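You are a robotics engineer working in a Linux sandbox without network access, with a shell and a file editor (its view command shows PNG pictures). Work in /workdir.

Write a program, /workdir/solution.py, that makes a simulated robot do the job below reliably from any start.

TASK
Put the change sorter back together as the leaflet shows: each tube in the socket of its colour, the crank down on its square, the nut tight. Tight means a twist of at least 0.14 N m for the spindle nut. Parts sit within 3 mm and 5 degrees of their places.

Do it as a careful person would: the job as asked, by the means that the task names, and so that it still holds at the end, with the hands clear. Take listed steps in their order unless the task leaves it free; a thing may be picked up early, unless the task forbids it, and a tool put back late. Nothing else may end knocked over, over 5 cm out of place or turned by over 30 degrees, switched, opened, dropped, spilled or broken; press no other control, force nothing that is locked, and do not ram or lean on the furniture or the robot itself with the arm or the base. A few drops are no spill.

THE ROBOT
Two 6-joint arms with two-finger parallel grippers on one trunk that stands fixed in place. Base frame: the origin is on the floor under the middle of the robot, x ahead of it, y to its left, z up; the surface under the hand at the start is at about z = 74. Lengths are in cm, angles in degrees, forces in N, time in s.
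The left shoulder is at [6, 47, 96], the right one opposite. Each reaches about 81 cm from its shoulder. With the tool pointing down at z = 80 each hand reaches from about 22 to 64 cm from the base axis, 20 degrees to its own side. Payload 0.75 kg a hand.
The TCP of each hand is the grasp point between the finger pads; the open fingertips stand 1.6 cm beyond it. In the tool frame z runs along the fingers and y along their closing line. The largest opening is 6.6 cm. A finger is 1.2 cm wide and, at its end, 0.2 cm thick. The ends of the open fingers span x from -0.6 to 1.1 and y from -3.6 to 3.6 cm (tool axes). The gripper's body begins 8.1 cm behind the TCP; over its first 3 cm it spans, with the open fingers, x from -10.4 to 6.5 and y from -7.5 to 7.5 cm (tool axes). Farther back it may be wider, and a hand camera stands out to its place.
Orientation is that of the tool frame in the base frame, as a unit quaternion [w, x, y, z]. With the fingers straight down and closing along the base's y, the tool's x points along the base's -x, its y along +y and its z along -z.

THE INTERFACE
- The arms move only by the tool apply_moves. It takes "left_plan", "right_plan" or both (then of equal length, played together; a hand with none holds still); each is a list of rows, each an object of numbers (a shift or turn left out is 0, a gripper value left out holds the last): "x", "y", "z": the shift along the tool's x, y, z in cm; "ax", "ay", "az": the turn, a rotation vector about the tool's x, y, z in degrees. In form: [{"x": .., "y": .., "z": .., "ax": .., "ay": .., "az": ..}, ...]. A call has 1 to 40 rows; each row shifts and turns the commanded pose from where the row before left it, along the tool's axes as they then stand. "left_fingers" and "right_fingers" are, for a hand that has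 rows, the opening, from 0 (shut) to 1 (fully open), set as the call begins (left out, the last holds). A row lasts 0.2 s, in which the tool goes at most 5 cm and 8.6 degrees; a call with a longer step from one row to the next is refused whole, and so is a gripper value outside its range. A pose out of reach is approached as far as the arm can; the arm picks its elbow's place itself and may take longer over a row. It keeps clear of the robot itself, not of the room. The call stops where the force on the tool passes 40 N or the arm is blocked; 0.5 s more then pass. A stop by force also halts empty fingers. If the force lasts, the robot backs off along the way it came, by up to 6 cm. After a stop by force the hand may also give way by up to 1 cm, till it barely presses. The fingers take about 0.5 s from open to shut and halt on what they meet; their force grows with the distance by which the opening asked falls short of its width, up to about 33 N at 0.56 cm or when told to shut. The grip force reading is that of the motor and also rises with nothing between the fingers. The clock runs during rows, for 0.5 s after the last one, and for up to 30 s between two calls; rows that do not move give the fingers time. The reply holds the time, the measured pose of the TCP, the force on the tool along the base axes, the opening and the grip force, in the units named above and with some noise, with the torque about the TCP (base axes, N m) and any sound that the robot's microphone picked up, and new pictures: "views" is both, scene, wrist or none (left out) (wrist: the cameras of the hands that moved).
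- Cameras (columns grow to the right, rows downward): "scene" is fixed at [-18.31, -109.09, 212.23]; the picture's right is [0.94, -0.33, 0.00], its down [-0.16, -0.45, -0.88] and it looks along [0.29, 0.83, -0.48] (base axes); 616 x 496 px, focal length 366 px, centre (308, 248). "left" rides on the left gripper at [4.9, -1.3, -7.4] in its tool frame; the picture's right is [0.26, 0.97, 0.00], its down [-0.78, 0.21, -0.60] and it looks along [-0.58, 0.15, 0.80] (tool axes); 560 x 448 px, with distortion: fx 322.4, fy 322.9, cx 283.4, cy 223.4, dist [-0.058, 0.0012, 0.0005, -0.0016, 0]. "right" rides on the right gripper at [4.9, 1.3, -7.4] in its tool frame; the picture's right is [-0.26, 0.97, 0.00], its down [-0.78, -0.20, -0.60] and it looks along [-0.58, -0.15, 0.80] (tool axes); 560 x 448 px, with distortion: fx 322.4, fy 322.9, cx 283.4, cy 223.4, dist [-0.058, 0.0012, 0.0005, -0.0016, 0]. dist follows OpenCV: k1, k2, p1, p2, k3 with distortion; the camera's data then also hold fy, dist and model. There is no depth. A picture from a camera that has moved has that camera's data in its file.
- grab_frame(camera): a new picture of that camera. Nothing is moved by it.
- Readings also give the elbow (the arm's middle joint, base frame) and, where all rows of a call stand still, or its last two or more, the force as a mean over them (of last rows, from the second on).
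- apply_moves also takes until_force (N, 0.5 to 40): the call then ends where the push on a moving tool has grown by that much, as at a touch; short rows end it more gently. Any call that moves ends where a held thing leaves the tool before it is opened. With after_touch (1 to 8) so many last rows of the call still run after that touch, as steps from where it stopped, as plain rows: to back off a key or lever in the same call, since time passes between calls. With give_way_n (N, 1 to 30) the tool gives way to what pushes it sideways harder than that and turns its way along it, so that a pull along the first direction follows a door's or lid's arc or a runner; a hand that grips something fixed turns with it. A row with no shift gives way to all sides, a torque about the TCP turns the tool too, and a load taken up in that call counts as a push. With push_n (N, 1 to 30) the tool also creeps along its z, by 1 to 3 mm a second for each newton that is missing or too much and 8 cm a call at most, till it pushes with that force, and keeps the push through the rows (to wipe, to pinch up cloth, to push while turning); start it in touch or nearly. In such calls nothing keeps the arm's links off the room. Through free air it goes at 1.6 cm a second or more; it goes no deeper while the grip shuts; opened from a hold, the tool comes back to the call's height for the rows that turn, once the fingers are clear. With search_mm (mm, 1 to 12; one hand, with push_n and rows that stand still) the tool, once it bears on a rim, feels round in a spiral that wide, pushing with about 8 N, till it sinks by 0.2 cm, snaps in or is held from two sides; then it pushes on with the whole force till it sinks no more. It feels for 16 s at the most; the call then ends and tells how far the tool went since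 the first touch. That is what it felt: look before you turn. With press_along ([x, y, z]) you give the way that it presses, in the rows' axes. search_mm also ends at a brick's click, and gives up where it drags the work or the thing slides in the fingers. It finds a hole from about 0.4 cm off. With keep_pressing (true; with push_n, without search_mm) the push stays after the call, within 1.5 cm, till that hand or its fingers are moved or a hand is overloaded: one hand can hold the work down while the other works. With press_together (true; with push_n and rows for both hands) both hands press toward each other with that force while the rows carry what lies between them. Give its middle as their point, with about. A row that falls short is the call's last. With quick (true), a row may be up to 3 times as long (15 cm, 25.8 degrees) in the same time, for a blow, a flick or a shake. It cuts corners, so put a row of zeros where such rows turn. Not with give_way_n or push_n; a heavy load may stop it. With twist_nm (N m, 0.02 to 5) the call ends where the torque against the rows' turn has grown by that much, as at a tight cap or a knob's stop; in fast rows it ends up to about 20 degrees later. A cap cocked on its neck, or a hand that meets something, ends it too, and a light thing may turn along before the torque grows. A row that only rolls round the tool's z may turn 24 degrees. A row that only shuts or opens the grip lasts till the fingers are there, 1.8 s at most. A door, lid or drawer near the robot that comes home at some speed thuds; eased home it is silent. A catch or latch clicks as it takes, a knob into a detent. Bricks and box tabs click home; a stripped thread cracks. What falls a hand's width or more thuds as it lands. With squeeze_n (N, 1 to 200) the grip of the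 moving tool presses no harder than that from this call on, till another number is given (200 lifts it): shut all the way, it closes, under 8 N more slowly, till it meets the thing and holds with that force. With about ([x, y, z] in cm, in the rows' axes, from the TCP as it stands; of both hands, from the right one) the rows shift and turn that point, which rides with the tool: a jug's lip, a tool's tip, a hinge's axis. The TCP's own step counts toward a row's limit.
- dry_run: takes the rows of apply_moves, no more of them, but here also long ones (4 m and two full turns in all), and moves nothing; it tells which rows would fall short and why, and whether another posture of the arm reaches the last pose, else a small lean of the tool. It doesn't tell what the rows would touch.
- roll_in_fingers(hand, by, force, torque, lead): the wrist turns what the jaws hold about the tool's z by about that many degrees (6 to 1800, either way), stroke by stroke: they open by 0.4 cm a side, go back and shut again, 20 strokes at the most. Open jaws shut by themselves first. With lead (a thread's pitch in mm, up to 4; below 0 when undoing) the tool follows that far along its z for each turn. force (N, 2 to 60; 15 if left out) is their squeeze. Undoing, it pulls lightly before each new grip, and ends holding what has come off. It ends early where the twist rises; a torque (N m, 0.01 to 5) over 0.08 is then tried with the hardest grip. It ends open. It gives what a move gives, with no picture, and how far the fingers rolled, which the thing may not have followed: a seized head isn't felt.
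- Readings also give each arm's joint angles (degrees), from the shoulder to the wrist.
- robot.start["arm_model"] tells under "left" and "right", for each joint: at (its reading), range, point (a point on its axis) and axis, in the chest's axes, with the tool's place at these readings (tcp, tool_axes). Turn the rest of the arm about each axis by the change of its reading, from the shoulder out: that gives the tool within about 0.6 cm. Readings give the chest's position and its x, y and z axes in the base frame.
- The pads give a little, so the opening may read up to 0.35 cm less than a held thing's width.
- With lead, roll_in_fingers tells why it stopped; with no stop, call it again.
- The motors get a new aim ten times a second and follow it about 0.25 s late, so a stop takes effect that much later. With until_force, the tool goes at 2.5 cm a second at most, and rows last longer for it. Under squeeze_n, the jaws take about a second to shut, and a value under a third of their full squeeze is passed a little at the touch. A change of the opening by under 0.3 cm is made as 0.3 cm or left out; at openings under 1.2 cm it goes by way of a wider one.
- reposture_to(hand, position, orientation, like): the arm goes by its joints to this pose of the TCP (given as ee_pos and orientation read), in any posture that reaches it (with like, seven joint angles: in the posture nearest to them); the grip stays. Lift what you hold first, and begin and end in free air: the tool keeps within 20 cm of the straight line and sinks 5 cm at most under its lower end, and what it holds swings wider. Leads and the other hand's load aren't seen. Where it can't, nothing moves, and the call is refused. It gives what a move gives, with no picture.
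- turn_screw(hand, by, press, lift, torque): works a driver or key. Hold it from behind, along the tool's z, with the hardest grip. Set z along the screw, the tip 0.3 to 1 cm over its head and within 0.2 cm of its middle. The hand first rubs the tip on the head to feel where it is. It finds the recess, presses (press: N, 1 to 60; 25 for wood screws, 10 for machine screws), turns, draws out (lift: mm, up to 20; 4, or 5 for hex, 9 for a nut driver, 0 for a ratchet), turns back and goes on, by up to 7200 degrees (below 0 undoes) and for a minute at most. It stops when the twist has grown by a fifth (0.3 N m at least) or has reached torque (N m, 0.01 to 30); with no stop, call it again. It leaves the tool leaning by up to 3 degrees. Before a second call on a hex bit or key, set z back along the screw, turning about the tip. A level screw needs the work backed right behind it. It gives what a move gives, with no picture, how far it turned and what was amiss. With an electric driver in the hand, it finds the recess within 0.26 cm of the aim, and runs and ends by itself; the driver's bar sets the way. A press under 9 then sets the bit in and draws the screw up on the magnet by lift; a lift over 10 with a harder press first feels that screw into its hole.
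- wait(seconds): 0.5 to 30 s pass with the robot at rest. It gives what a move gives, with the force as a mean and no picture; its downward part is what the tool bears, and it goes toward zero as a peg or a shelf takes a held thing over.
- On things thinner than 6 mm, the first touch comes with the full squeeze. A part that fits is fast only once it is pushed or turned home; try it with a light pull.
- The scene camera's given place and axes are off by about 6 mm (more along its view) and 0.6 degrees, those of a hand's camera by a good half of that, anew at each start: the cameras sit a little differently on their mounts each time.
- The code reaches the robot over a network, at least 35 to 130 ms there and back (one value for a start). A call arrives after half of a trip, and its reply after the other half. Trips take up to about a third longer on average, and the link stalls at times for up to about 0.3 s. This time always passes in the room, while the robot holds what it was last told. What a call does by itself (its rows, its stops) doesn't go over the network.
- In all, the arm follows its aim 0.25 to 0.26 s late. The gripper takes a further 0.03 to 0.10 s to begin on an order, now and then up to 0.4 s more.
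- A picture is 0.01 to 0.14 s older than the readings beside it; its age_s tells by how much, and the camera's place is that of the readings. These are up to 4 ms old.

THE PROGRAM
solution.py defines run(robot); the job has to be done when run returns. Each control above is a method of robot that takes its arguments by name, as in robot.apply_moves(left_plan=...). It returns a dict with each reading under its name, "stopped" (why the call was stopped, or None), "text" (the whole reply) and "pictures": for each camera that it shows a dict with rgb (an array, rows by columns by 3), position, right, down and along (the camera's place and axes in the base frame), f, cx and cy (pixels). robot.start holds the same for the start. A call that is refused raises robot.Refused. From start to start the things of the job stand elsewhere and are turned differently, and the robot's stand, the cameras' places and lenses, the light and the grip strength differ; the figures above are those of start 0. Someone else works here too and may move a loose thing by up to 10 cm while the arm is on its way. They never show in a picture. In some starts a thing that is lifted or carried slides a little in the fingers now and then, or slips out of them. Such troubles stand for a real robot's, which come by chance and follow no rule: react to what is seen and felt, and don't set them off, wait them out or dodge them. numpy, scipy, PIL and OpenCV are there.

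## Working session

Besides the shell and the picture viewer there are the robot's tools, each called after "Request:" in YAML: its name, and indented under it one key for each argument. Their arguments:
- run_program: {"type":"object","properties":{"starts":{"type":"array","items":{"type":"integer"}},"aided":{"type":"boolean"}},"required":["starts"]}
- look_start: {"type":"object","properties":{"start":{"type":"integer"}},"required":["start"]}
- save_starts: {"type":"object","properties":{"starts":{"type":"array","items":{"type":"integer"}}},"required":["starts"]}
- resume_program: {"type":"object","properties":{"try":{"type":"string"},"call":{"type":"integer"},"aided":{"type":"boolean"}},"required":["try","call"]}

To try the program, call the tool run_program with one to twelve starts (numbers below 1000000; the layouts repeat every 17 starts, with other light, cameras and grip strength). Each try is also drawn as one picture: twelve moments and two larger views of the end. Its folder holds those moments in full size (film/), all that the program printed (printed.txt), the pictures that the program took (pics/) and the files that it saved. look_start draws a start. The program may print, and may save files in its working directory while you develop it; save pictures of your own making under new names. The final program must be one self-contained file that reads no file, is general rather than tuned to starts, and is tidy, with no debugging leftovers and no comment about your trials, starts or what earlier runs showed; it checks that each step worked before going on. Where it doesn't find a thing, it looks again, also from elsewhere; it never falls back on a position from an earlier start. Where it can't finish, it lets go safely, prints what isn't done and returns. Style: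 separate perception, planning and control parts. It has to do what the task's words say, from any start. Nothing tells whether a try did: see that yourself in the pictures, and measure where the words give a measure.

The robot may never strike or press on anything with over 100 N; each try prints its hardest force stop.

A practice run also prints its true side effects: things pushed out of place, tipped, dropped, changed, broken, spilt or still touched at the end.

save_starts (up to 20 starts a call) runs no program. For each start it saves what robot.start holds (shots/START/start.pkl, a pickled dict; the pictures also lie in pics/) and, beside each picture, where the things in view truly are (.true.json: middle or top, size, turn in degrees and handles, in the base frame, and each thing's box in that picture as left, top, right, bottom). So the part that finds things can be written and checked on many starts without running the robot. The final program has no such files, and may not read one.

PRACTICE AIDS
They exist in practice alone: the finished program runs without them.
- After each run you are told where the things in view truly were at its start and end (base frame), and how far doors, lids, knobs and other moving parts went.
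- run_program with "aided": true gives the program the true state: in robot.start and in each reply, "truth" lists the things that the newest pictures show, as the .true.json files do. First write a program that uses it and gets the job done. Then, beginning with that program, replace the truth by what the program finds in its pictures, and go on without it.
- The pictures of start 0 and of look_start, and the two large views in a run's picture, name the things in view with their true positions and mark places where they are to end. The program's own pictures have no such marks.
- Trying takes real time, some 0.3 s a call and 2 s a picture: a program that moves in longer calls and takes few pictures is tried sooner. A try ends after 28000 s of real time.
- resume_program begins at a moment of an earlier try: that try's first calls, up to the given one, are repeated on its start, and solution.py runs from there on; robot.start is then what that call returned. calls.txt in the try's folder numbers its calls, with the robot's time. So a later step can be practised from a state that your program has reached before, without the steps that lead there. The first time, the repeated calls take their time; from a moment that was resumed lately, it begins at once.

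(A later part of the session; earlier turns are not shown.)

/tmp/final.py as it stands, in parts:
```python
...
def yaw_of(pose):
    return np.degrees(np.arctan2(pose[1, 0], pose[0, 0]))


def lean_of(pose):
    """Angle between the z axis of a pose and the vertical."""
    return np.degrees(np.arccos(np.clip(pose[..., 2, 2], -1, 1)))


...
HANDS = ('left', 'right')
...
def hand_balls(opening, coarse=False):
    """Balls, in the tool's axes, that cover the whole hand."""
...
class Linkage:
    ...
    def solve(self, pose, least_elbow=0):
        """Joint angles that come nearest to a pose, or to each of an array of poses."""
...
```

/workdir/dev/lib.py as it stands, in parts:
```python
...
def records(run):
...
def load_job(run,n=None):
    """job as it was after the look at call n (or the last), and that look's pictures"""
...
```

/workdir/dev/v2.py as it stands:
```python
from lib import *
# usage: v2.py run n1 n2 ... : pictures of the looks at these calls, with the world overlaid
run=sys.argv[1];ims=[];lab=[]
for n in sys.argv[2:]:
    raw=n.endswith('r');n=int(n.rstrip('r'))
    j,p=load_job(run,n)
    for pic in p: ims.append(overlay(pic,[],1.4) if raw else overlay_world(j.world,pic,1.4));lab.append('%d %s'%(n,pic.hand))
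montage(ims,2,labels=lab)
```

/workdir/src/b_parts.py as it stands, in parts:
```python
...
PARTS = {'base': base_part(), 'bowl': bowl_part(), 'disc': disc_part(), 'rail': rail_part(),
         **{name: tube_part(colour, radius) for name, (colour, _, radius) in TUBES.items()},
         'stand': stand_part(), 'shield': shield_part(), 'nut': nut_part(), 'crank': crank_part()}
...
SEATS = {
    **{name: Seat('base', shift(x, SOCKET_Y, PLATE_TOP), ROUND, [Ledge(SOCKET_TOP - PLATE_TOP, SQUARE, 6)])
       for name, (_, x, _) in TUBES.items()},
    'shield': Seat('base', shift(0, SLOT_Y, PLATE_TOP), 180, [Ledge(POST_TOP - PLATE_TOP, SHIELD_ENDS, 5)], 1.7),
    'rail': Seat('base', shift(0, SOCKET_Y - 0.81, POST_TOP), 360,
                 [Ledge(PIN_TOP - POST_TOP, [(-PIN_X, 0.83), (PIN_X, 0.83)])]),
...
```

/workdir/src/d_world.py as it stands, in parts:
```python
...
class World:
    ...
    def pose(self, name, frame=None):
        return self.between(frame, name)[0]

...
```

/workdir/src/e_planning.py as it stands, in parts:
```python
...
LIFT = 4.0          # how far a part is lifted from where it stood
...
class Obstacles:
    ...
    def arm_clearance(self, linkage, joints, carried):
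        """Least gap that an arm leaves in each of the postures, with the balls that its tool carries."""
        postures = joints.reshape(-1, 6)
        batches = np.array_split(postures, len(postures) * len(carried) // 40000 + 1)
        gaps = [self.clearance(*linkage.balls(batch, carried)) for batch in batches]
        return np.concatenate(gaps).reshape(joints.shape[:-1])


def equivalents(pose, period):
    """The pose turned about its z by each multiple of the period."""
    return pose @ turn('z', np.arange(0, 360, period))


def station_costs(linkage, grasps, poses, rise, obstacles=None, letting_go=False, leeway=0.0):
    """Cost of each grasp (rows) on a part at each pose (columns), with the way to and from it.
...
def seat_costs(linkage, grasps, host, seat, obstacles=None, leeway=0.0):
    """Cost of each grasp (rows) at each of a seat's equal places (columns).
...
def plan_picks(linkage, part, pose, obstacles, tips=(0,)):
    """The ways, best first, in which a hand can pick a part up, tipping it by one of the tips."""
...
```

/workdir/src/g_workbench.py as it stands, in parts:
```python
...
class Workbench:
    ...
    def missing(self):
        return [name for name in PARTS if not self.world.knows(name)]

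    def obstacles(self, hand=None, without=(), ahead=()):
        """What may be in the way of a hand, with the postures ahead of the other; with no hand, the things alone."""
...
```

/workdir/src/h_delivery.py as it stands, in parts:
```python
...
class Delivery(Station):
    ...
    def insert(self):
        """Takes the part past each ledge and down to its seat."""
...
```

Request:
run_program:
  starts: [376,377,378,379,380,381,382,383,384,385,386,387]

```text
start 376: the program ran to its end; ended at 1004 s after 350 calls; force stops 0; side effects: none; picture: runs/057_start376/film.png
truly, at the start (base frame, cm): change sorter base middle [40.4, -5.1, 83.5], turned -173.0 degrees; dime tube middle [30.9, 28.4, 77.7], turned -133.0 degrees; penny tube middle [48.9, 8.5, 77.7], turned 119.0 degrees; nickel tube middle [21.4, 16.9, 77.7], turned -89.0 degrees; quarter tube middle [37.5, 10.4, 77.7], turned -168.0 degrees; front shield middle [53.0, 22.7, 78.2], turned -108.0 degrees; coin rail middle [40.3, 32.5, 74.8], turned 92.0 degrees; hopper bowl middle [49.4, -24.8, 75.9], turned -86.0 degrees; pocket disc middle [33.8, -40.5, 76.7], turned -114.0 degrees; hand crank middle [26.9, -22.4, 75.6], turned -13.0 degrees; spindle nut middle [58.4, -40.4, 74.7], turned -163.0 degrees; shield stand middle [53.1, 22.7, 75.1], turned -108.0 degrees; leaflet middle [74.5, -20.9, 87.3], turned -90.0 degrees
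truly, at the end (base frame, cm): change sorter base middle [30.6, -6.4, 83.5], turned -176.0 degrees; dime tube middle [35.8, -0.7, 79.7], turned 64.0 degrees; penny tube middle [32.1, -0.9, 79.7], turned 79.0 degrees; nickel tube middle [28.5, -1.2, 79.7], turned -41.0 degrees; quarter tube middle [24.5, -1.5, 79.7], turned -117.0 degrees; front shield middle [29.9, 1.5, 79.8], turned 4.0 degrees; coin rail middle [30.0, -0.2, 84.6], turned -176.0 degrees; hopper bowl middle [30.6, -7.6, 87.7], turned -175.0 degrees; pocket disc middle [30.6, -8.1, 89.0], turned 169.0 degrees; hand crank middle [30.4, -8.9, 92.5], turned -100.0 degrees; spindle nut middle [58.4, -40.4, 74.7], turned -163.0 degrees
While fitting the bowl: the bowl jams.
While fitting the nut: there was no grasp for it.
While fitting the nut: there was no grasp for it.
While fitting the nut: there was no grasp for it.
While fitting the nut: there was no grasp for it.
While fitting the nut: there was no grasp for it.
While fitting the nut: there was no grasp for it.
While fitting the nut: there was no grasp for it.
While fitting the nut: there was no grasp for it.
While fitting the nut: there was no grasp for it.
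While fitting the nut: there was no grasp for it.
While fitting the nut: there was no grasp for it.
While fitting the nut: there was no grasp for it.
While fitting the nut: there was no grasp for it.
While fitting the nut: there was no grasp for it.
While fitting the nut: there was no grasp for it.
While fitting the nut: there was no grasp for it.
Stopped: the nut could not be fitted.

start 377: the program ran to its end; ended at 1197 s after 463 calls; force stops 0; side effects: none; picture: runs/057_start377/film.png
truly, at the start (base frame, cm): change sorter base middle [52.5, 6.2, 83.5], turned -96.0 degrees; dime tube middle [39.3, 18.9, 77.7], turned 33.0 degrees; penny tube middle [34.3, 28.5, 77.7], turned 148.0 degrees; nickel tube middle [29.4, 38.4, 77.7], turned -18.0 degrees; quarter tube middle [32.7, 4.0, 77.7], turned -27.0 degrees; front shield middle [58.9, 29.8, 78.2], turned -99.0 degrees; coin rail middle [47.0, 34.2, 74.8], turned 89.0 degrees; hopper bowl middle [49.1, -18.2, 75.9], turned -143.0 degrees; pocket disc middle [55.4, -35.3, 76.7], turned 17.0 degrees; hand crank middle [30.8, 16.1, 75.6], turned 111.0 degrees; spindle nut middle [35.9, -22.6, 74.7], turned -17.0 degrees; leaflet middle [76.1, -11.3, 87.3], turned -94.0 degrees
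truly, at the end (base frame, cm): change sorter base middle [51.5, -0.6, 83.5], turned -101.0 degrees; dime tube middle [47.3, 5.9, 79.7], turned -68.0 degrees; penny tube middle [46.6, 2.4, 79.7], turned 18.0 degrees; nickel tube middle [45.9, -1.3, 79.7], turned -164.0 degrees; quarter tube middle [45.3, -5.2, 79.7], turned -4.0 degrees; front shield middle [43.7, 0.9, 79.8], turned -101.0 degrees; coin rail middle [45.4, 0.6, 84.6], turned -100.0 degrees; hopper bowl middle [52.7, -0.9, 87.7], turned -100.0 degrees; pocket disc middle [53.2, -0.9, 89.0], turned 120.0 degrees; hand crank middle [53.6, -1.6, 92.5], turned -57.0 degrees; spindle nut middle [53.2, -0.9, 92.5], turned 129.0 degrees
While fitting the quarter tube: the base is not where it was.

start 378: the program ran to its end; ended at 1088 s after 445 calls; force stops 0; side effects: none; picture: runs/057_start378/film.png
truly, at the start (base frame, cm): change sorter base middle [46.5, 0.8, 83.5], turned -173.0 degrees; dime tube middle [36.4, 36.2, 77.7], turned -144.0 degrees; penny tube middle [30.2, -2.9, 77.7], turned -97.0 degrees; nickel tube middle [36.2, 30.6, 77.7], turned 151.0 degrees; quarter tube middle [34.2, 15.2, 77.7], turned 10.0 degrees; front shield middle [58.6, 29.2, 78.2], turned -61.0 degrees; coin rail middle [43.7, 26.0, 74.8], turned 80.0 degrees; hopper bowl middle [51.8, -23.5, 75.9], turned -51.0 degrees; pocket disc middle [46.2, -43.9, 76.7], turned 15.0 degrees; hand crank middle [31.9, -25.3, 75.6], turned -116.0 degrees; spindle nut middle [57.2, -40.7, 74.7], turned -107.0 degrees; shield stand middle [58.7, 29.3, 75.1], turned -61.0 degrees
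truly, at the end (base frame, cm): change sorter base middle [46.6, 0.7, 83.5], turned -173.0 degrees; dime tube middle [51.4, 6.7, 79.7], turned -11.0 degrees; penny tube middle [47.9, 6.2, 79.7], turned -122.0 degrees; nickel tube middle [44.2, 5.8, 79.7], turned -36.0 degrees; quarter tube middle [40.4, 5.3, 79.7], turned 121.0 degrees; front shield middle [45.7, 8.6, 79.8], turned 7.0 degrees; coin rail middle [45.8, 6.8, 84.6], turned -173.0 degrees; hopper bowl middle [46.8, -0.5, 87.7], turned -173.0 degrees; pocket disc middle [46.8, -1.0, 89.0], turned 144.0 degrees; hand crank middle [47.3, -0.3, 92.5], turned 52.0 degrees
While fitting the disc: the right arm was stopped (stopped in row 7 (right hand): the held thing left the tool; the commanded pose is now the measured one).

start 379: the program ran to its end; ended at 1040 s after 428 calls; force stops 0; side effects: none; picture: runs/057_start379/film.png
truly, at the start (base frame, cm): change sorter base middle [46.8, -5.0, 83.5], turned -90.0 degrees; dime tube middle [42.0, 7.7, 77.7], turned -76.0 degrees; penny tube middle [33.1, -6.9, 77.7], turned 59.0 degrees; nickel tube middle [29.7, 0.4, 77.7], turned 13.0 degrees; quarter tube middle [44.9, 42.1, 77.7], turned -72.0 degrees; front shield middle [46.3, 19.0, 78.2], turned -110.0 degrees; coin rail middle [35.5, 16.7, 74.8], turned -83.0 degrees; hopper bowl middle [56.9, -27.3, 75.9], turned 56.0 degrees; pocket disc middle [59.3, -46.1, 76.7], turned 177.0 degrees; hand crank middle [31.3, -21.5, 75.6], turned 55.0 degrees; spindle nut middle [42.0, -31.4, 74.7], turned -11.0 degrees; shield stand middle [46.4, 19.0, 75.1], turned -110.0 degrees
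truly, at the end (base frame, cm): change sorter base middle [46.8, -5.0, 83.5], turned -90.0 degrees; dime tube middle [41.6, 0.6, 79.7], turned -90.0 degrees; penny tube middle [41.6, -2.9, 79.7], turned 75.0 degrees; nickel tube middle [41.5, -6.6, 79.7], turned 89.0 degrees; quarter tube middle [41.5, -10.5, 79.7], turned 139.0 degrees; front shield middle [38.9, -5.1, 79.8], turned -90.0 degrees; coin rail middle [40.7, -5.0, 84.6], turned -90.0 degrees; hopper bowl middle [48.1, -5.1, 87.7], turned -90.0 degrees; pocket disc middle [48.5, -5.1, 89.0], turned -137.0 degrees; hand crank middle [47.8, -5.7, 92.5], turned -136.0 degrees

start 380: the program ran to its end; ended at 1324 s after 557 calls; force stops 0; side effects: none; picture: runs/057_start380/film.png
truly, at the start (base frame, cm): change sorter base middle [56.8, 0.0, 83.5], turned -90.0 degrees; dime tube middle [43.4, -10.4, 77.7], turned -178.0 degrees; penny tube middle [49.9, 38.5, 77.7], turned 105.0 degrees; nickel tube middle [79.7, 30.6, 77.7], turned 90.0 degrees; quarter tube middle [44.3, 8.5, 77.7], turned 69.0 degrees; front shield middle [62.0, 24.8, 78.2], turned -102.0 degrees; coin rail middle [46.1, 24.2, 74.8], turned -47.0 degrees; hopper bowl middle [56.9, -21.1, 75.9], turned -86.0 degrees; pocket disc middle [48.0, -39.8, 76.7], turned -18.0 degrees; hand crank middle [42.3, -29.5, 75.6], turned 169.0 degrees; spindle nut middle [39.1, -5.3, 74.7], turned 161.0 degrees; shield stand middle [62.2, 24.8, 75.1], turned -102.0 degrees
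truly, at the end (base frame, cm): change sorter base middle [56.9, -0.9, 83.5], turned -95.0 degrees; dime tube middle [52.0, 5.1, 79.7], turned 117.0 degrees; penny tube middle [51.8, 1.5, 79.7], turned 115.0 degrees; nickel tube middle [51.5, -2.2, 79.7], turned 70.0 degrees; quarter tube middle [51.2, -6.1, 79.7], turned 93.0 degrees; front shield middle [49.0, -0.3, 79.8], turned -95.0 degrees; coin rail middle [50.8, -0.4, 84.6], turned -95.0 degrees; hopper bowl middle [58.3, -1.0, 87.7], turned -95.0 degrees; pocket disc middle [58.6, -1.0, 89.0], turned -51.0 degrees; hand crank middle [59.3, -0.4, 92.5], turned 41.0 degrees; spindle nut middle [58.6, -1.1, 92.5], turned -98.0 degrees

start 381: the program ran to its end; ended at 598 s after 149 calls; force stops 0; side effects: sorter dime on the floor; picture: runs/057_start381/film.png
truly, at the start (base frame, cm): change sorter base middle [46.0, 2.3, 83.5], turned -86.0 degrees; dime tube middle [29.9, 31.3, 77.7], turned 167.0 degrees; penny tube middle [51.0, 29.9, 77.7], turned -18.0 degrees; nickel tube middle [32.1, 21.6, 77.7], turned -146.0 degrees; quarter tube middle [50.6, 43.5, 77.7], turned -39.0 degrees; front shield middle [62.1, 26.9, 78.2], turned -64.0 degrees; coin rail middle [42.3, 25.4, 74.8], turned -94.0 degrees; hopper bowl middle [41.8, -20.8, 75.9], turned 121.0 degrees; pocket disc middle [59.7, -34.0, 76.7], turned 85.0 degrees; hand crank middle [36.6, -37.0, 75.6], turned -76.0 degrees; spindle nut middle [28.9, -6.1, 74.7], turned 80.0 degrees; shield stand middle [62.3, 27.0, 75.1], turned -64.0 degrees
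truly, at the end (base frame, cm): change sorter base middle [46.0, 2.3, 83.5], turned -86.0 degrees; penny tube middle [51.0, 29.9, 77.7], turned -18.0 degrees; nickel tube middle [32.1, 21.6, 77.7], turned -146.0 degrees; quarter tube middle [41.0, -3.6, 79.7], turned -165.0 degrees; front shield middle [62.1, 26.9, 78.2], turned -64.0 degrees; coin rail middle [42.3, 25.4, 74.8], turned -94.0 degrees; hopper bowl middle [41.8, -20.8, 75.9], turned 121.0 degrees; pocket disc middle [59.7, -34.0, 76.7], turned 85.0 degrees; hand crank middle [36.6, -37.0, 75.6], turned -76.0 degrees; spindle nut middle [28.9, -6.1, 74.7], turned 80.0 degrees
While fitting the dime tube: the left arm was stopped (stopped in row 7 (left hand): the held thing left the tool; the commanded pose is now the measured one).
Stopped: not found: dime tube.

start 382: the program ran to its end; ended at 1250 s after 529 calls; force stops 0; side effects: none; picture: runs/057_start382/film.png
truly, at the start (base frame, cm): change sorter base middle [56.6, -4.2, 83.5], turned -112.0 degrees; dime tube middle [42.5, 19.1, 77.7], turned -168.0 degrees; nickel tube middle [33.2, 23.4, 77.7], turned 123.0 degrees; quarter tube middle [61.1, 25.5, 77.7], turned -97.0 degrees; front shield middle [68.1, 18.1, 78.2], turned -95.0 degrees; coin rail middle [36.6, 1.6, 74.8], turned -72.0 degrees; hopper bowl middle [58.9, -37.9, 75.9], turned 150.0 degrees; pocket disc middle [37.9, -35.8, 76.7], turned -169.0 degrees; hand crank middle [34.7, -17.3, 75.6], turned 97.0 degrees; spindle nut middle [40.3, -25.9, 74.7], turned -167.0 degrees
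truly, at the end (base frame, cm): change sorter base middle [56.5, -4.4, 83.5], turned -113.0 degrees; dime tube middle [53.8, 2.8, 79.7], turned -55.0 degrees; penny tube middle [52.5, -0.4, 79.7], turned 82.0 degrees; nickel tube middle [50.9, -3.8, 79.7], turned -5.0 degrees; quarter tube middle [49.4, -7.4, 79.7], turned -105.0 degrees; front shield middle [49.2, -1.3, 79.8], turned -113.0 degrees; coin rail middle [50.8, -2.0, 84.6], turned -114.0 degrees; hopper bowl middle [57.7, -4.8, 87.7], turned -115.0 degrees; pocket disc middle [58.0, -5.0, 89.0], turned -54.0 degrees; hand crank middle [57.3, -5.5, 92.5], turned -144.0 degrees; spindle nut middle [58.1, -5.1, 92.5], turned -21.0 degrees
While fitting the rail: the base is not where it was.

start 383: the program ran to its end; ended at 1084 s after 445 calls; force stops 0; side effects: none; picture: runs/057_start383/film.png
truly, at the start (base frame, cm): change sorter base middle [49.1, 1.9, 83.5], turned -45.0 degrees; dime tube middle [61.8, 18.6, 77.7], turned -48.0 degrees; penny tube middle [30.7, 13.4, 77.7], turned -175.0 degrees; nickel tube middle [28.1, 18.5, 77.7], turned -120.0 degrees; quarter tube middle [28.8, 5.7, 77.7], turned -121.0 degrees; front shield middle [55.1, 28.2, 78.2], turned -90.0 degrees; coin rail middle [42.9, 25.3, 74.8], turned 126.0 degrees; hopper bowl middle [52.7, -21.0, 75.9], turned -103.0 degrees; pocket disc middle [51.5, -46.1, 76.7], turned 33.0 degrees; hand crank middle [39.6, -24.7, 75.6], turned -86.0 degrees; spindle nut middle [50.3, -32.4, 74.7], turned -156.0 degrees; shield stand middle [55.2, 28.2, 75.1], turned -90.0 degrees
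truly, at the end (base frame, cm): change sorter base middle [49.0, 1.8, 83.5], turned -45.0 degrees; dime tube middle [41.4, 2.1, 79.7], turned -61.0 degrees; penny tube middle [43.8, -0.5, 79.7], turned 168.0 degrees; nickel tube middle [46.4, -3.1, 79.7], turned 156.0 degrees; quarter tube middle [49.2, -5.9, 79.7], turned -62.0 degrees; front shield middle [43.4, -3.7, 79.8], turned -45.0 degrees; coin rail middle [44.7, -2.5, 84.6], turned -45.0 degrees; hopper bowl middle [49.9, 2.8, 87.7], turned -46.0 degrees; pocket disc middle [50.2, 3.0, 89.0], turned 150.0 degrees; hand crank middle [50.7, 3.8, 92.5], turned 60.0 degrees

start 384: the program ran to its end; ended at 1323 s after 564 calls; force stops 0; side effects: none; picture: runs/057_start384/film.png
truly, at the start (base frame, cm): change sorter base middle [50.5, -0.3, 83.5], turned -86.0 degrees; dime tube middle [35.7, 6.1, 77.7], turned 157.0 degrees; penny tube middle [40.9, -16.4, 77.7], turned 82.0 degrees; nickel tube middle [37.0, 10.9, 77.7], turned 72.0 degrees; quarter tube middle [35.5, 22.6, 77.7], turned 106.0 degrees; front shield middle [54.2, 21.3, 78.2], turned -84.0 degrees; coin rail middle [44.7, 22.3, 74.8], turned 84.0 degrees; hopper bowl middle [53.0, -21.0, 75.9], turned -76.0 degrees; pocket disc middle [56.4, -36.2, 76.7], turned -63.0 degrees; hand crank middle [39.8, -37.4, 75.6], turned 79.0 degrees; spindle nut middle [33.4, -12.3, 74.7], turned -180.0 degrees; shield stand middle [54.4, 21.3, 75.1], turned -84.0 degrees
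truly, at the end (base frame, cm): change sorter base middle [50.5, -0.2, 83.5], turned -85.0 degrees; dime tube middle [44.8, 5.0, 79.7], turned 135.0 degrees; penny tube middle [45.1, 1.3, 79.7], turned 116.0 degrees; nickel tube middle [45.4, -2.3, 79.7], turned 22.0 degrees; quarter tube middle [45.7, -6.2, 79.7], turned -10.0 degrees; front shield middle [42.7, -0.9, 79.8], turned -85.0 degrees; coin rail middle [44.4, -0.8, 84.6], turned -85.0 degrees; hopper bowl middle [51.8, -0.1, 87.7], turned -86.0 degrees; pocket disc middle [52.2, 0.0, 89.0], turned 41.0 degrees; hand crank middle [51.6, -0.5, 92.5], turned -139.0 degrees; spindle nut middle [52.2, -0.1, 92.5], turned 100.0 degrees
While fitting the nut: the right arm was stopped (stopped in row 7 (right hand): the held thing left the tool; the commanded pose is now the measured one).

start 385: the program ran to its end; ended at 1205 s after 506 calls; force stops 0; side effects: none; picture: runs/057_start385/film.png
truly, at the start (base frame, cm): change sorter base middle [53.7, 2.8, 83.5], turned -105.0 degrees; dime tube middle [38.2, 28.2, 77.7], turned 53.0 degrees; penny tube middle [36.2, 3.9, 77.7], turned -118.0 degrees; nickel tube middle [40.2, 20.7, 77.7], turned 72.0 degrees; quarter tube middle [43.3, 32.7, 77.7], turned -23.0 degrees; front shield middle [72.1, 24.3, 78.2], turned -110.0 degrees; coin rail middle [50.3, 25.4, 74.8], turned -93.0 degrees; hopper bowl middle [52.0, -24.5, 75.9], turned -8.0 degrees; pocket disc middle [58.2, -42.8, 76.7], turned 4.0 degrees; hand crank middle [36.4, -14.0, 75.6], turned 17.0 degrees; spindle nut middle [48.0, -35.7, 74.7], turned 126.0 degrees
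truly, at the end (base frame, cm): change sorter base middle [53.9, 2.4, 83.5], turned -107.0 degrees; dime tube middle [50.4, 9.3, 79.7], turned -129.0 degrees; penny tube middle [49.4, 5.8, 79.7], turned -91.0 degrees; nickel tube middle [48.4, 2.4, 79.7], turned -45.0 degrees; quarter tube middle [47.2, -1.4, 79.7], turned -158.0 degrees; front shield middle [46.4, 4.6, 79.8], turned -107.0 degrees; coin rail middle [48.1, 4.1, 84.6], turned -107.0 degrees; hopper bowl middle [55.1, 1.9, 87.7], turned -106.0 degrees; pocket disc middle [55.6, 1.9, 89.0], turned -43.0 degrees; hand crank middle [56.3, 2.5, 92.5], turned 47.0 degrees; spindle nut middle [55.5, 1.9, 92.5], turned -79.0 degrees

start 386: the program ran to its end; ended at 1228 s after 506 calls; force stops 0; side effects: none; picture: runs/057_start386/film.png
truly, at the start (base frame, cm): change sorter base middle [54.9, 11.9, 83.5], turned -112.0 degrees; dime tube middle [33.5, 39.8, 77.7], turned 34.0 degrees; penny tube middle [35.8, 25.6, 77.7], turned -10.0 degrees; nickel tube middle [35.4, 30.7, 77.7], turned -52.0 degrees; quarter tube middle [37.8, 15.4, 77.7], turned -177.0 degrees; front shield middle [66.5, 37.0, 78.2], turned -115.0 degrees; coin rail middle [45.9, 40.0, 74.8], turned -115.0 degrees; hopper bowl middle [51.0, -14.8, 75.9], turned -81.0 degrees; pocket disc middle [50.3, -30.0, 76.7], turned -46.0 degrees; hand crank middle [38.7, -12.4, 75.6], turned 101.0 degrees; spindle nut middle [45.4, -4.4, 74.7], turned -94.0 degrees; shield stand middle [66.6, 37.0, 75.1], turned -115.0 degrees
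truly, at the end (base frame, cm): change sorter base middle [54.9, 11.9, 83.5], turned -112.0 degrees; dime tube middle [52.1, 19.1, 79.7], turned 73.0 degrees; penny tube middle [50.7, 15.8, 79.7], turned 116.0 degrees; nickel tube middle [49.3, 12.4, 79.7], turned 32.0 degrees; quarter tube middle [47.9, 8.8, 79.7], turned 130.0 degrees; front shield middle [47.6, 15.0, 79.8], turned 68.0 degrees; coin rail middle [49.2, 14.2, 84.6], turned -112.0 degrees; hopper bowl middle [56.2, 11.5, 87.7], turned -112.0 degrees; pocket disc middle [56.4, 11.3, 89.0], turned -127.0 degrees; hand crank middle [55.8, 11.8, 92.5], turned 142.0 degrees; spindle nut middle [56.5, 11.3, 92.5], turned -51.0 degrees

start 387: the program ran to its end; ended at 1179 s after 468 calls; force stops 0; side effects: none; picture: runs/057_start387/film.png
truly, at the start (base frame, cm): change sorter base middle [45.2, 4.8, 83.5], turned -84.0 degrees; dime tube middle [48.9, 19.3, 77.7], turned 114.0 degrees; penny tube middle [37.9, 32.2, 77.7], turned -122.0 degrees; nickel tube middle [33.1, 33.1, 77.7], turned 17.0 degrees; quarter tube middle [59.1, 5.8, 77.7], turned -90.0 degrees; front shield middle [56.9, 29.9, 78.2], turned -103.0 degrees; coin rail middle [46.7, 31.9, 74.8], turned -98.0 degrees; hopper bowl middle [52.4, -20.2, 75.9], turned 89.0 degrees; pocket disc middle [37.2, -36.8, 76.7], turned 68.0 degrees; hand crank middle [30.5, 17.4, 75.6], turned 102.0 degrees; spindle nut middle [40.6, -15.2, 74.7], turned 87.0 degrees; shield stand middle [57.0, 29.9, 75.1], turned -103.0 degrees
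truly, at the end (base frame, cm): change sorter base middle [42.7, -1.8, 83.5], turned -84.0 degrees; dime tube middle [36.9, 3.2, 79.7], turned 58.0 degrees; penny tube middle [37.2, -0.4, 79.7], turned 78.0 degrees; nickel tube middle [37.7, -4.0, 79.7], turned 160.0 degrees; quarter tube middle [38.1, -8.0, 79.7], turned 36.0 degrees; front shield middle [34.9, -2.6, 79.8], turned -84.0 degrees; coin rail middle [36.7, -2.4, 84.6], turned -84.0 degrees; hopper bowl middle [44.0, -1.7, 87.7], turned -83.0 degrees; pocket disc middle [44.4, -1.6, 89.0], turned -146.0 degrees; hand crank middle [43.9, -1.0, 92.5], turned 125.0 degrees; spindle nut middle [44.4, -1.6, 92.5], turned 84.0 degrees
While fitting the quarter tube: the base is not where it was.
While fitting the bowl: the bowl jams.
```

View /workdir/runs/057_start376/film.png

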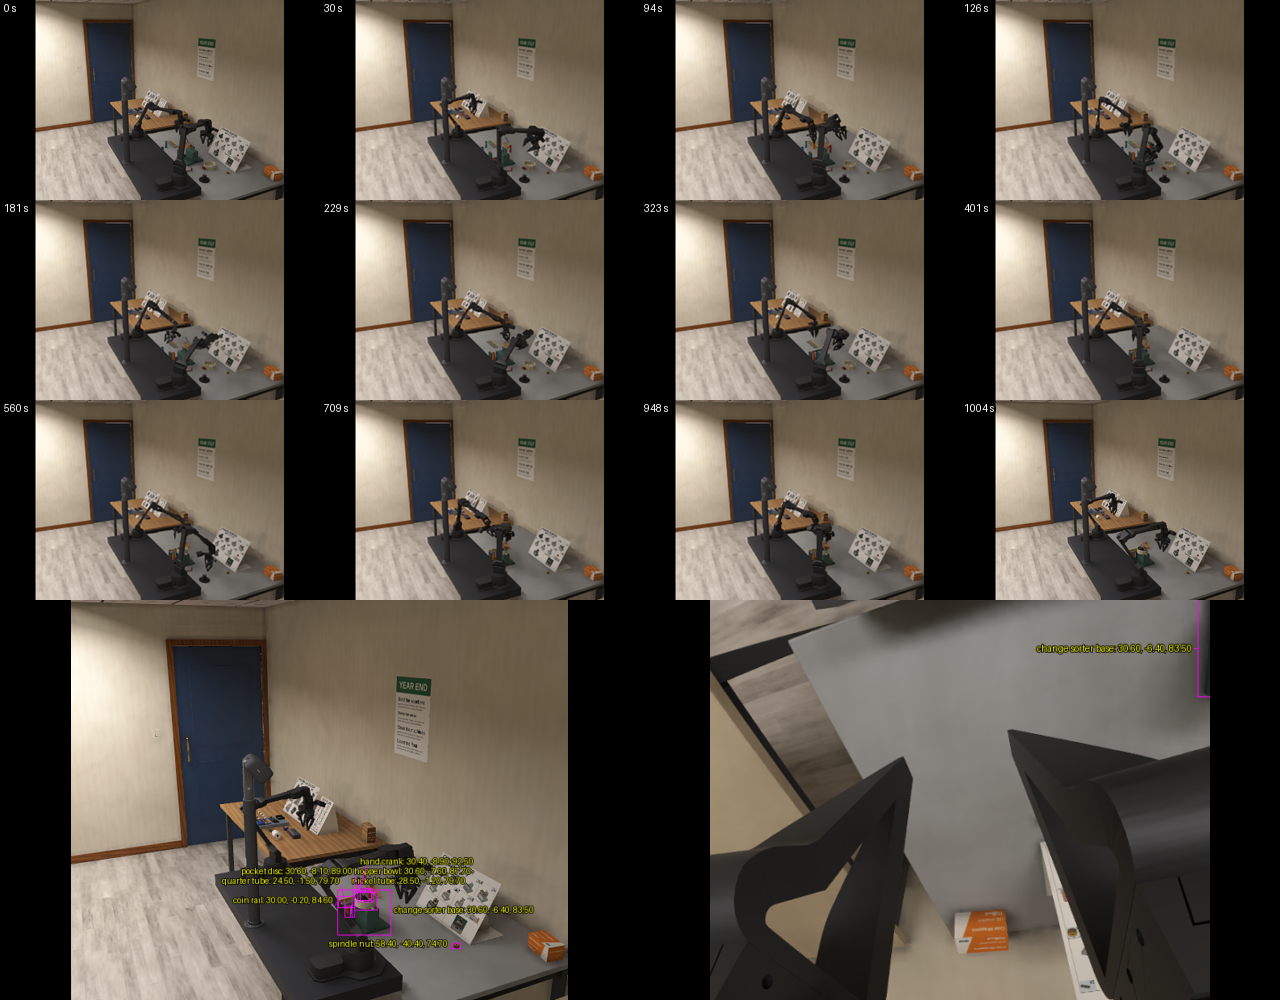

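```bash
cd /workdir; cat > /tmp/t.py <<'E'
import sys;sys.path.insert(0,'/workdir/dev')
from lib import *
j,pics=load_job('057_start376',290);b=j.bench;w=j.world;P=PARTS['nut'];ob=b.obstacles(without=['nut'])
print(w.pose('nut')[:3,3],w.pose('base')[:3,3],yaw_of(w.pose('crank')),b.front,b.missing(),w.pose('table')[2,3])
for L in w.linkages.values():
    picks=plan_picks(L,P,w.pose('nut'),ob);print(L.hand,len(picks),[(round(180-lean_of(p.grasp.pose)),round(p.cost,1)) for p in picks])
    print(' free',station_costs(L,P.grasps,equivalents(w.pose('nut'),15),LIFT).min(1))
    c,s=seat_costs(L,P.grasps,w.pose('base'),SEATS['nut'],ob);print(' seat',c.min(1))
    c,s=seat_costs(L,P.grasps,w.pose('base'),SEATS['nut']);print(' seat free',c.min(1))
    T=equivalents(w.pose('nut'),15)[None]@np.array([g.pose for g in P.grasps])[:,None];J=L.solve(T)
    print(' room',ob.arm_clearance(L,J,hand_balls(4.6)).max(1))
E
python3 /tmp/t.py; sed -n 1,20p runs/057_start376/log.txt
```

```text
[30.64  1.64 83.33] [29.96 -6.64 74.12] -100.232197649803 19.86702850124408 [] 74.07824462951116
left 0 []
 free [0.68 0.82 0.87 1.03 1.39 2.36  inf  inf  inf  inf  inf  inf  inf  inf  inf  inf  inf  inf 7.82 2.09 1.23 0.86 0.67 0.57 0.5  0.68 0.82 0.87 1.03 1.39 2.36  inf  inf  inf  inf  inf  inf  inf  inf
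  inf  inf  inf  inf 7.82 2.09 1.23 0.86 0.67 0.57 0.5 ]
 seat [24.8  21.76 20.5  20.88 19.57 19.28 20.33 21.45 22.85 25.68 30.54   inf   inf   inf 16.66 14.33 13.11 12.44 12.   11.75 13.66 21.28 20.83 21.9  24.03 24.8  21.76 20.5  20.88 19.57 19.28 20.33 21.45
 22.85 25.68 30.54   inf   inf   inf 16.66 14.33 13.11 12.44 12.   11.75 13.66 21.28 20.83 21.9  24.03]
 seat free [23.25 20.83 19.41 19.6  18.19 17.87 18.91 20.09 21.6  24.53 29.54   inf   inf   inf 15.56 13.03 11.66 10.89 10.36 10.08 12.01 19.77 19.38 20.61 23.02 23.25 20.83 19.41 19.6  18.19 17.87 18.91 20.09
 21.6  24.53 29.54   inf   inf   inf 15.56 13.03 11.66 10.89 10.36 10.08 12.01 19.77 19.38 20.61 23.02]
 room [-0.22 -0.21 -0.21 -0.34 -0.9  -1.39 -1.67 -1.02 -1.16 -1.17 -0.87 -1.46 -2.1  -1.95 -1.8  -1.6  -1.83 -1.71 -0.95 -0.25 -0.19 -0.14 -0.23 -0.22 -0.22 -0.22 -0.21 -0.21 -0.34 -0.9  -1.39 -1.67 -1.02
 -1.16 -1.17 -0.87 -1.46 -2.1  -1.95 -1.8  -1.6  -1.83 -1.71 -0.95 -0.25 -0.19 -0.14 -0.23 -0.22 -0.22]
right 0 []
 free [0.88 0.81 0.7  0.62 0.55 0.53 0.47 0.52 0.51 0.59 0.72 1.09 1.75 1.11 0.72 0.59 0.52 0.5  0.46 0.52 0.63 0.74 0.85 1.15 1.77 0.88 0.81 0.7  0.62 0.55 0.53 0.47 0.52 0.51 0.59 0.72 1.09 1.75 1.11
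 0.72 0.59 0.52 0.5  0.46 0.52 0.63 0.74 0.85 1.15 1.77]
 seat [19.31 17.8  17.64 16.85 16.75 16.53 15.64 12.31 11.96 11.49 10.91  7.66  6.12  6.51  7.01  7.26  7.49  7.84 10.58 15.37 17.44 17.77 17.89 17.98 18.08 19.31 17.8  17.64 16.85 16.75 16.53 15.64 12.31
 11.96 11.49 10.91  7.66  6.12  6.51  7.01  7.26  7.49  7.84 10.58 15.37 17.44 17.77 17.89 17.98 18.08]
 seat free [16.48 15.46 14.54 13.67 13.2  12.61 11.52 10.98 10.72 10.38  9.93  7.1   5.83  5.84  5.93  5.99  6.06  6.26  8.95 12.51 13.13 13.63 14.43 15.38 16.45 16.48 15.46 14.54 13.67 13.2  12.61 11.52 10.98
 10.72 10.38  9.93  7.1   5.83  5.84  5.93  5.99  6.06  6.26  8.95 12.51 13.13 13.63 14.43 15.38 16.45]
 room [-0.22 -0.21 -0.21 -0.34 -0.9  -1.12 -1.42 -1.39 -1.71 -2.26 -2.18 -2.13 -2.76 -2.83 -2.31 -2.23 -2.01 -1.21 -0.43 -0.25 -0.19 -0.14 -0.23 -0.22 -0.22 -0.22 -0.21 -0.21 -0.34 -0.9  -1.12 -1.42 -1.39
 -1.71 -2.26 -2.18 -2.13 -2.76 -2.83 -2.31 -2.23 -2.01 -1.21 -0.43 -0.25 -0.19 -0.14 -0.23 -0.22 -0.22]
  0    0 drops {}
 17   43 CHECKPOINT surveyed
 17   43 facing [29.99 -6.78] -176.17 7.13
 17   43 facing [29.99 -6.78] -176.17 7.13
 17   43 pick quarter tube left 1.08 lean 10 tip 0 base
 24   86 grip quarter tube 2.76 2.91 [0.06 0.00 -0.08 | 0.0 0.1 0.0]
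 26   89 station quarter tube base left 0.74 0.00
 31  104 CHECKPOINT hover quarter tube
 33  107 aimed quarter tube [-0.05 -0.10 1.50 | -4.8 -3.6 0.2]
 35  111 landed quarter tube 0 [-0.09 0.07 0.41 | 0.3 -0.1 -0.1] -0.62 True
 36  113 home quarter tube [-0.12 -0.00 0.03 | -0.0 0.1 -0.1]
 39  118 released quarter tube True [-0.07 -0.02 0.05 | -0.1 -0.3 -0.0] True
 39  118 CHECKPOINT done quarter tube
 39  118 facing [29.88 -6.79] -176.29 7.16
 39  118 pick dime tube left 2.28 lean 10 tip 0 base
 46  134 grip dime tube 2.16 2.27 [0.06 0.00 -0.06 | -0.0 0.1 -0.0]
 48  137 station dime tube base left 1.58 0.00
 54  162 CHECKPOINT hover dime tube
 56  165 aimed dime tube [0.00 0.27 1.55 | 6.1 0.7 0.1]
 58  169 landed dime tube 0 [0.09 -0.07 0.48 | -0.2 -0.5 0.2] -0.55 True
```

View /workdir/runs/057_start381/film.png

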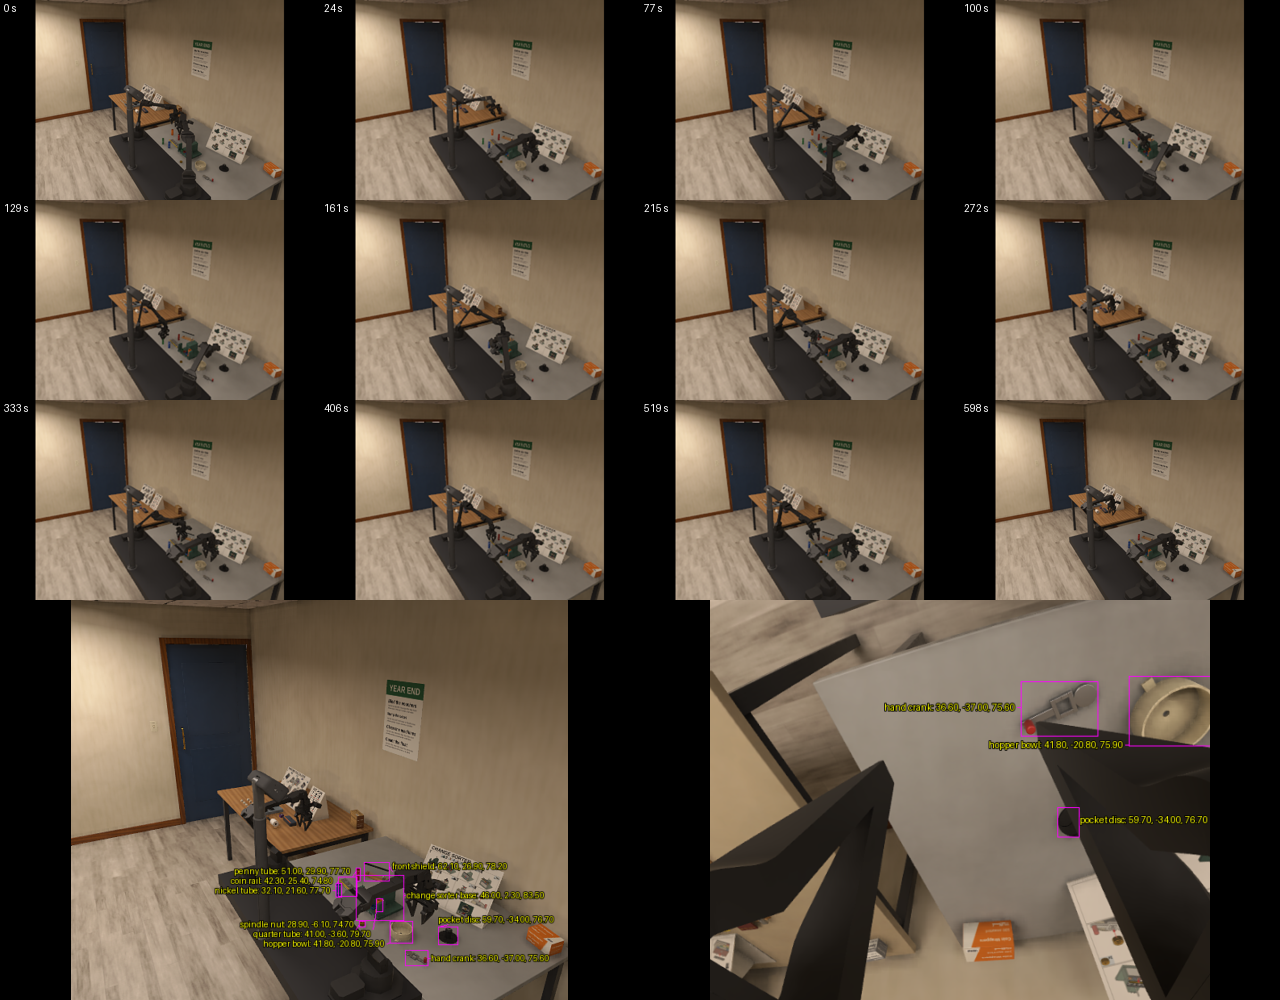

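```bash
cd /workdir; grep -n "lose\|found\|trouble\|CHECK" runs/057_start376/log.txt | head -40; grep -o "^ *[0-9]* \|[lr]:nut [0-9./!]*" runs/057_start376/looks.txt | tr '\n' ' ' | sed 's/ \([0-9]\+\)  /\n\1 /g' | grep nut | head -60
```

```text
2: 17   43 CHECKPOINT surveyed
8: 31  104 CHECKPOINT hover quarter tube
13: 39  118 CHECKPOINT done quarter tube
18: 54  162 CHECKPOINT hover dime tube
23: 62  176 CHECKPOINT done dime tube
28: 77  207 CHECKPOINT hover nickel tube
33: 85  221 CHECKPOINT done nickel tube
38: 99  253 CHECKPOINT hover penny tube
43:106  266 CHECKPOINT done penny tube
47:121  297 CHECKPOINT hover shield
54:132  316 CHECKPOINT done shield
58:146  349 CHECKPOINT hover rail
63:154  362 CHECKPOINT done rail
67:170  404 CHECKPOINT hover bowl
75:182  425 trouble in seat the bowl jams
76:183  428 trouble the bowl jams
77:185  430 lose nut
78:202  502 found nut table [30.81  1.71  9.06] z [ 0.06 -0.83  0.55] yaw 14.19 1.03
80:207  516 CHECKPOINT hover bowl
91:225  547 CHECKPOINT done bowl
95:240  586 CHECKPOINT hover disc
104:258  618 CHECKPOINT done disc
109:274  655 CHECKPOINT hover crank
114:282  669 CHECKPOINT done crank
115:284  689 trouble there was no grasp for it
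116:288  710 trouble there was no grasp for it
117:292  730 trouble there was no grasp for it
118:296  750 trouble there was no grasp for it
119:300  769 trouble there was no grasp for it
120:304  788 trouble there was no grasp for it
121:308  809 trouble there was no grasp for it
122:312  828 trouble there was no grasp for it
123:316  849 trouble there was no grasp for it
124:320  870 trouble there was no grasp for it
125:324  890 trouble there was no grasp for it
126:328  910 trouble there was no grasp for it
127:332  929 trouble there was no grasp for it
128:336  949 trouble there was no grasp for it
129:340  969 trouble there was no grasp for it
130:344  989 trouble there was no grasp for it
13 r:nut 1.00/0.79/1.00 
15 r:nut 1.00/0.71/1.00 
17 r:nut 1.00/0.72/1.00 r:nut 1.00/0.75/1.00 r:nut 1.00/0.75/1.00 r:nut 1.00/0.71/1.00 r:nut 1.00/0.70/1.00 
154 156  r:nut 1.00/0.71/1.00
158 r:nut 0.91/0.68/1.00
164 r:nut 1.00/0.70/1.00
168 r:nut 0.85/0.74/1.00
170 r:nut 1.00/0.78/1.00
173 r:nut 1.00/0.78/1.00
176 r:nut 1.00/0.78/1.00
178 r:nut 0.81/0.62/0.60
180 r:nut 0.33/0.04/0.00!
182 r:nut 0.31/0.07/0.00!
202 205  l:nut 0.26/0.37/0.16!
207 l:nut 0.47/0.48/0.00!
210 l:nut 0.25/0.26/0.75!
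214 l:nut 0.26/0.38/0.11!
216 l:nut 0.26/0.36/0.16!
218 l:nut 0.26/0.22/0.54!
221 l:nut 0.32/0.66/0.83
225 l:nut 0.36/0.59/0.67
269 272  l:nut 0.34/0.67/0.82
274 l:nut 0.31/0.68/0.82
278 l:nut 0.30/0.66/0.82
282 l:nut 0.30/0.72/0.82
284 l:nut 0.35/0.36/0.99!
288 l:nut 0.33/0.41/1.00!
292 l:nut 0.33/0.45/0.92
296 l:nut 0.33/0.45/1.00
300 l:nut 0.33/0.43/1.00
304 l:nut 0.33/0.41/1.00!
308 l:nut 0.33/0.42/1.00!
312 l:nut 0.33/0.42/0.97
316 l:nut 0.33/0.43/1.00
320 l:nut 0.33/0.40/1.00!
324 l:nut 0.33/0.40/1.00!
328 l:nut 0.33/0.45/0.88
332 l:nut 0.31/0.54/0.89
336 l:nut 0.33/0.48/0.99
340 l:nut 0.31/0.45/1.00
344 l:nut 0.31/0.52/0.97 
```

```bash
cd /workdir; python3 dev/v2.py 057_start376 178 180 202 2>&1 | tail -3; python3 - <<'E'
import sys;sys.path.insert(0,'/workdir/dev')
from lib import *
R=records('057_start376')
for x in R:
    if x[0]=='note' and x[1]=='look' and 184<x[2]['n']<204: print(x[2]['n'],{h:np.round(x[2]['state']['world']['joints'][h]) for h in HANDS})
E
```

```text
188 {'left': array([  3., -34., 117.,   2.,  96.,   2.]), 'right': array([ -7.,  16., 104.,  43.,  26., 137.])}
190 {'left': array([  3., -34., 116.,   2.,  96.,   2.]), 'right': array([ 24.,  32.,  73.,  -9.,  61., 113.])}
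192 {'left': array([  3., -34., 116.,   2.,  96.,   2.]), 'right': array([-14.,  39.,  69.,  37.,  64., 159.])}
195 {'left': array([  3., -34., 117.,   2.,  96.,   3.]), 'right': array([ 18.,  19.,  94.,   3.,  35., 118.])}
197 {'left': array([  3., -34., 117.,   2.,  96.,   3.]), 'right': array([-19.,  42.,  67.,  46.,  79., 122.])}
199 {'left': array([  3., -34., 117.,   2.,  96.,   3.]), 'right': array([24., 32., 75., -7., 65., 93.])}
202 {'left': array([-50.,  13.,  71.,  35., 111.,  62.]), 'right': array([ -3., -35., 117.,  -1.,  93.,   0.])}
```

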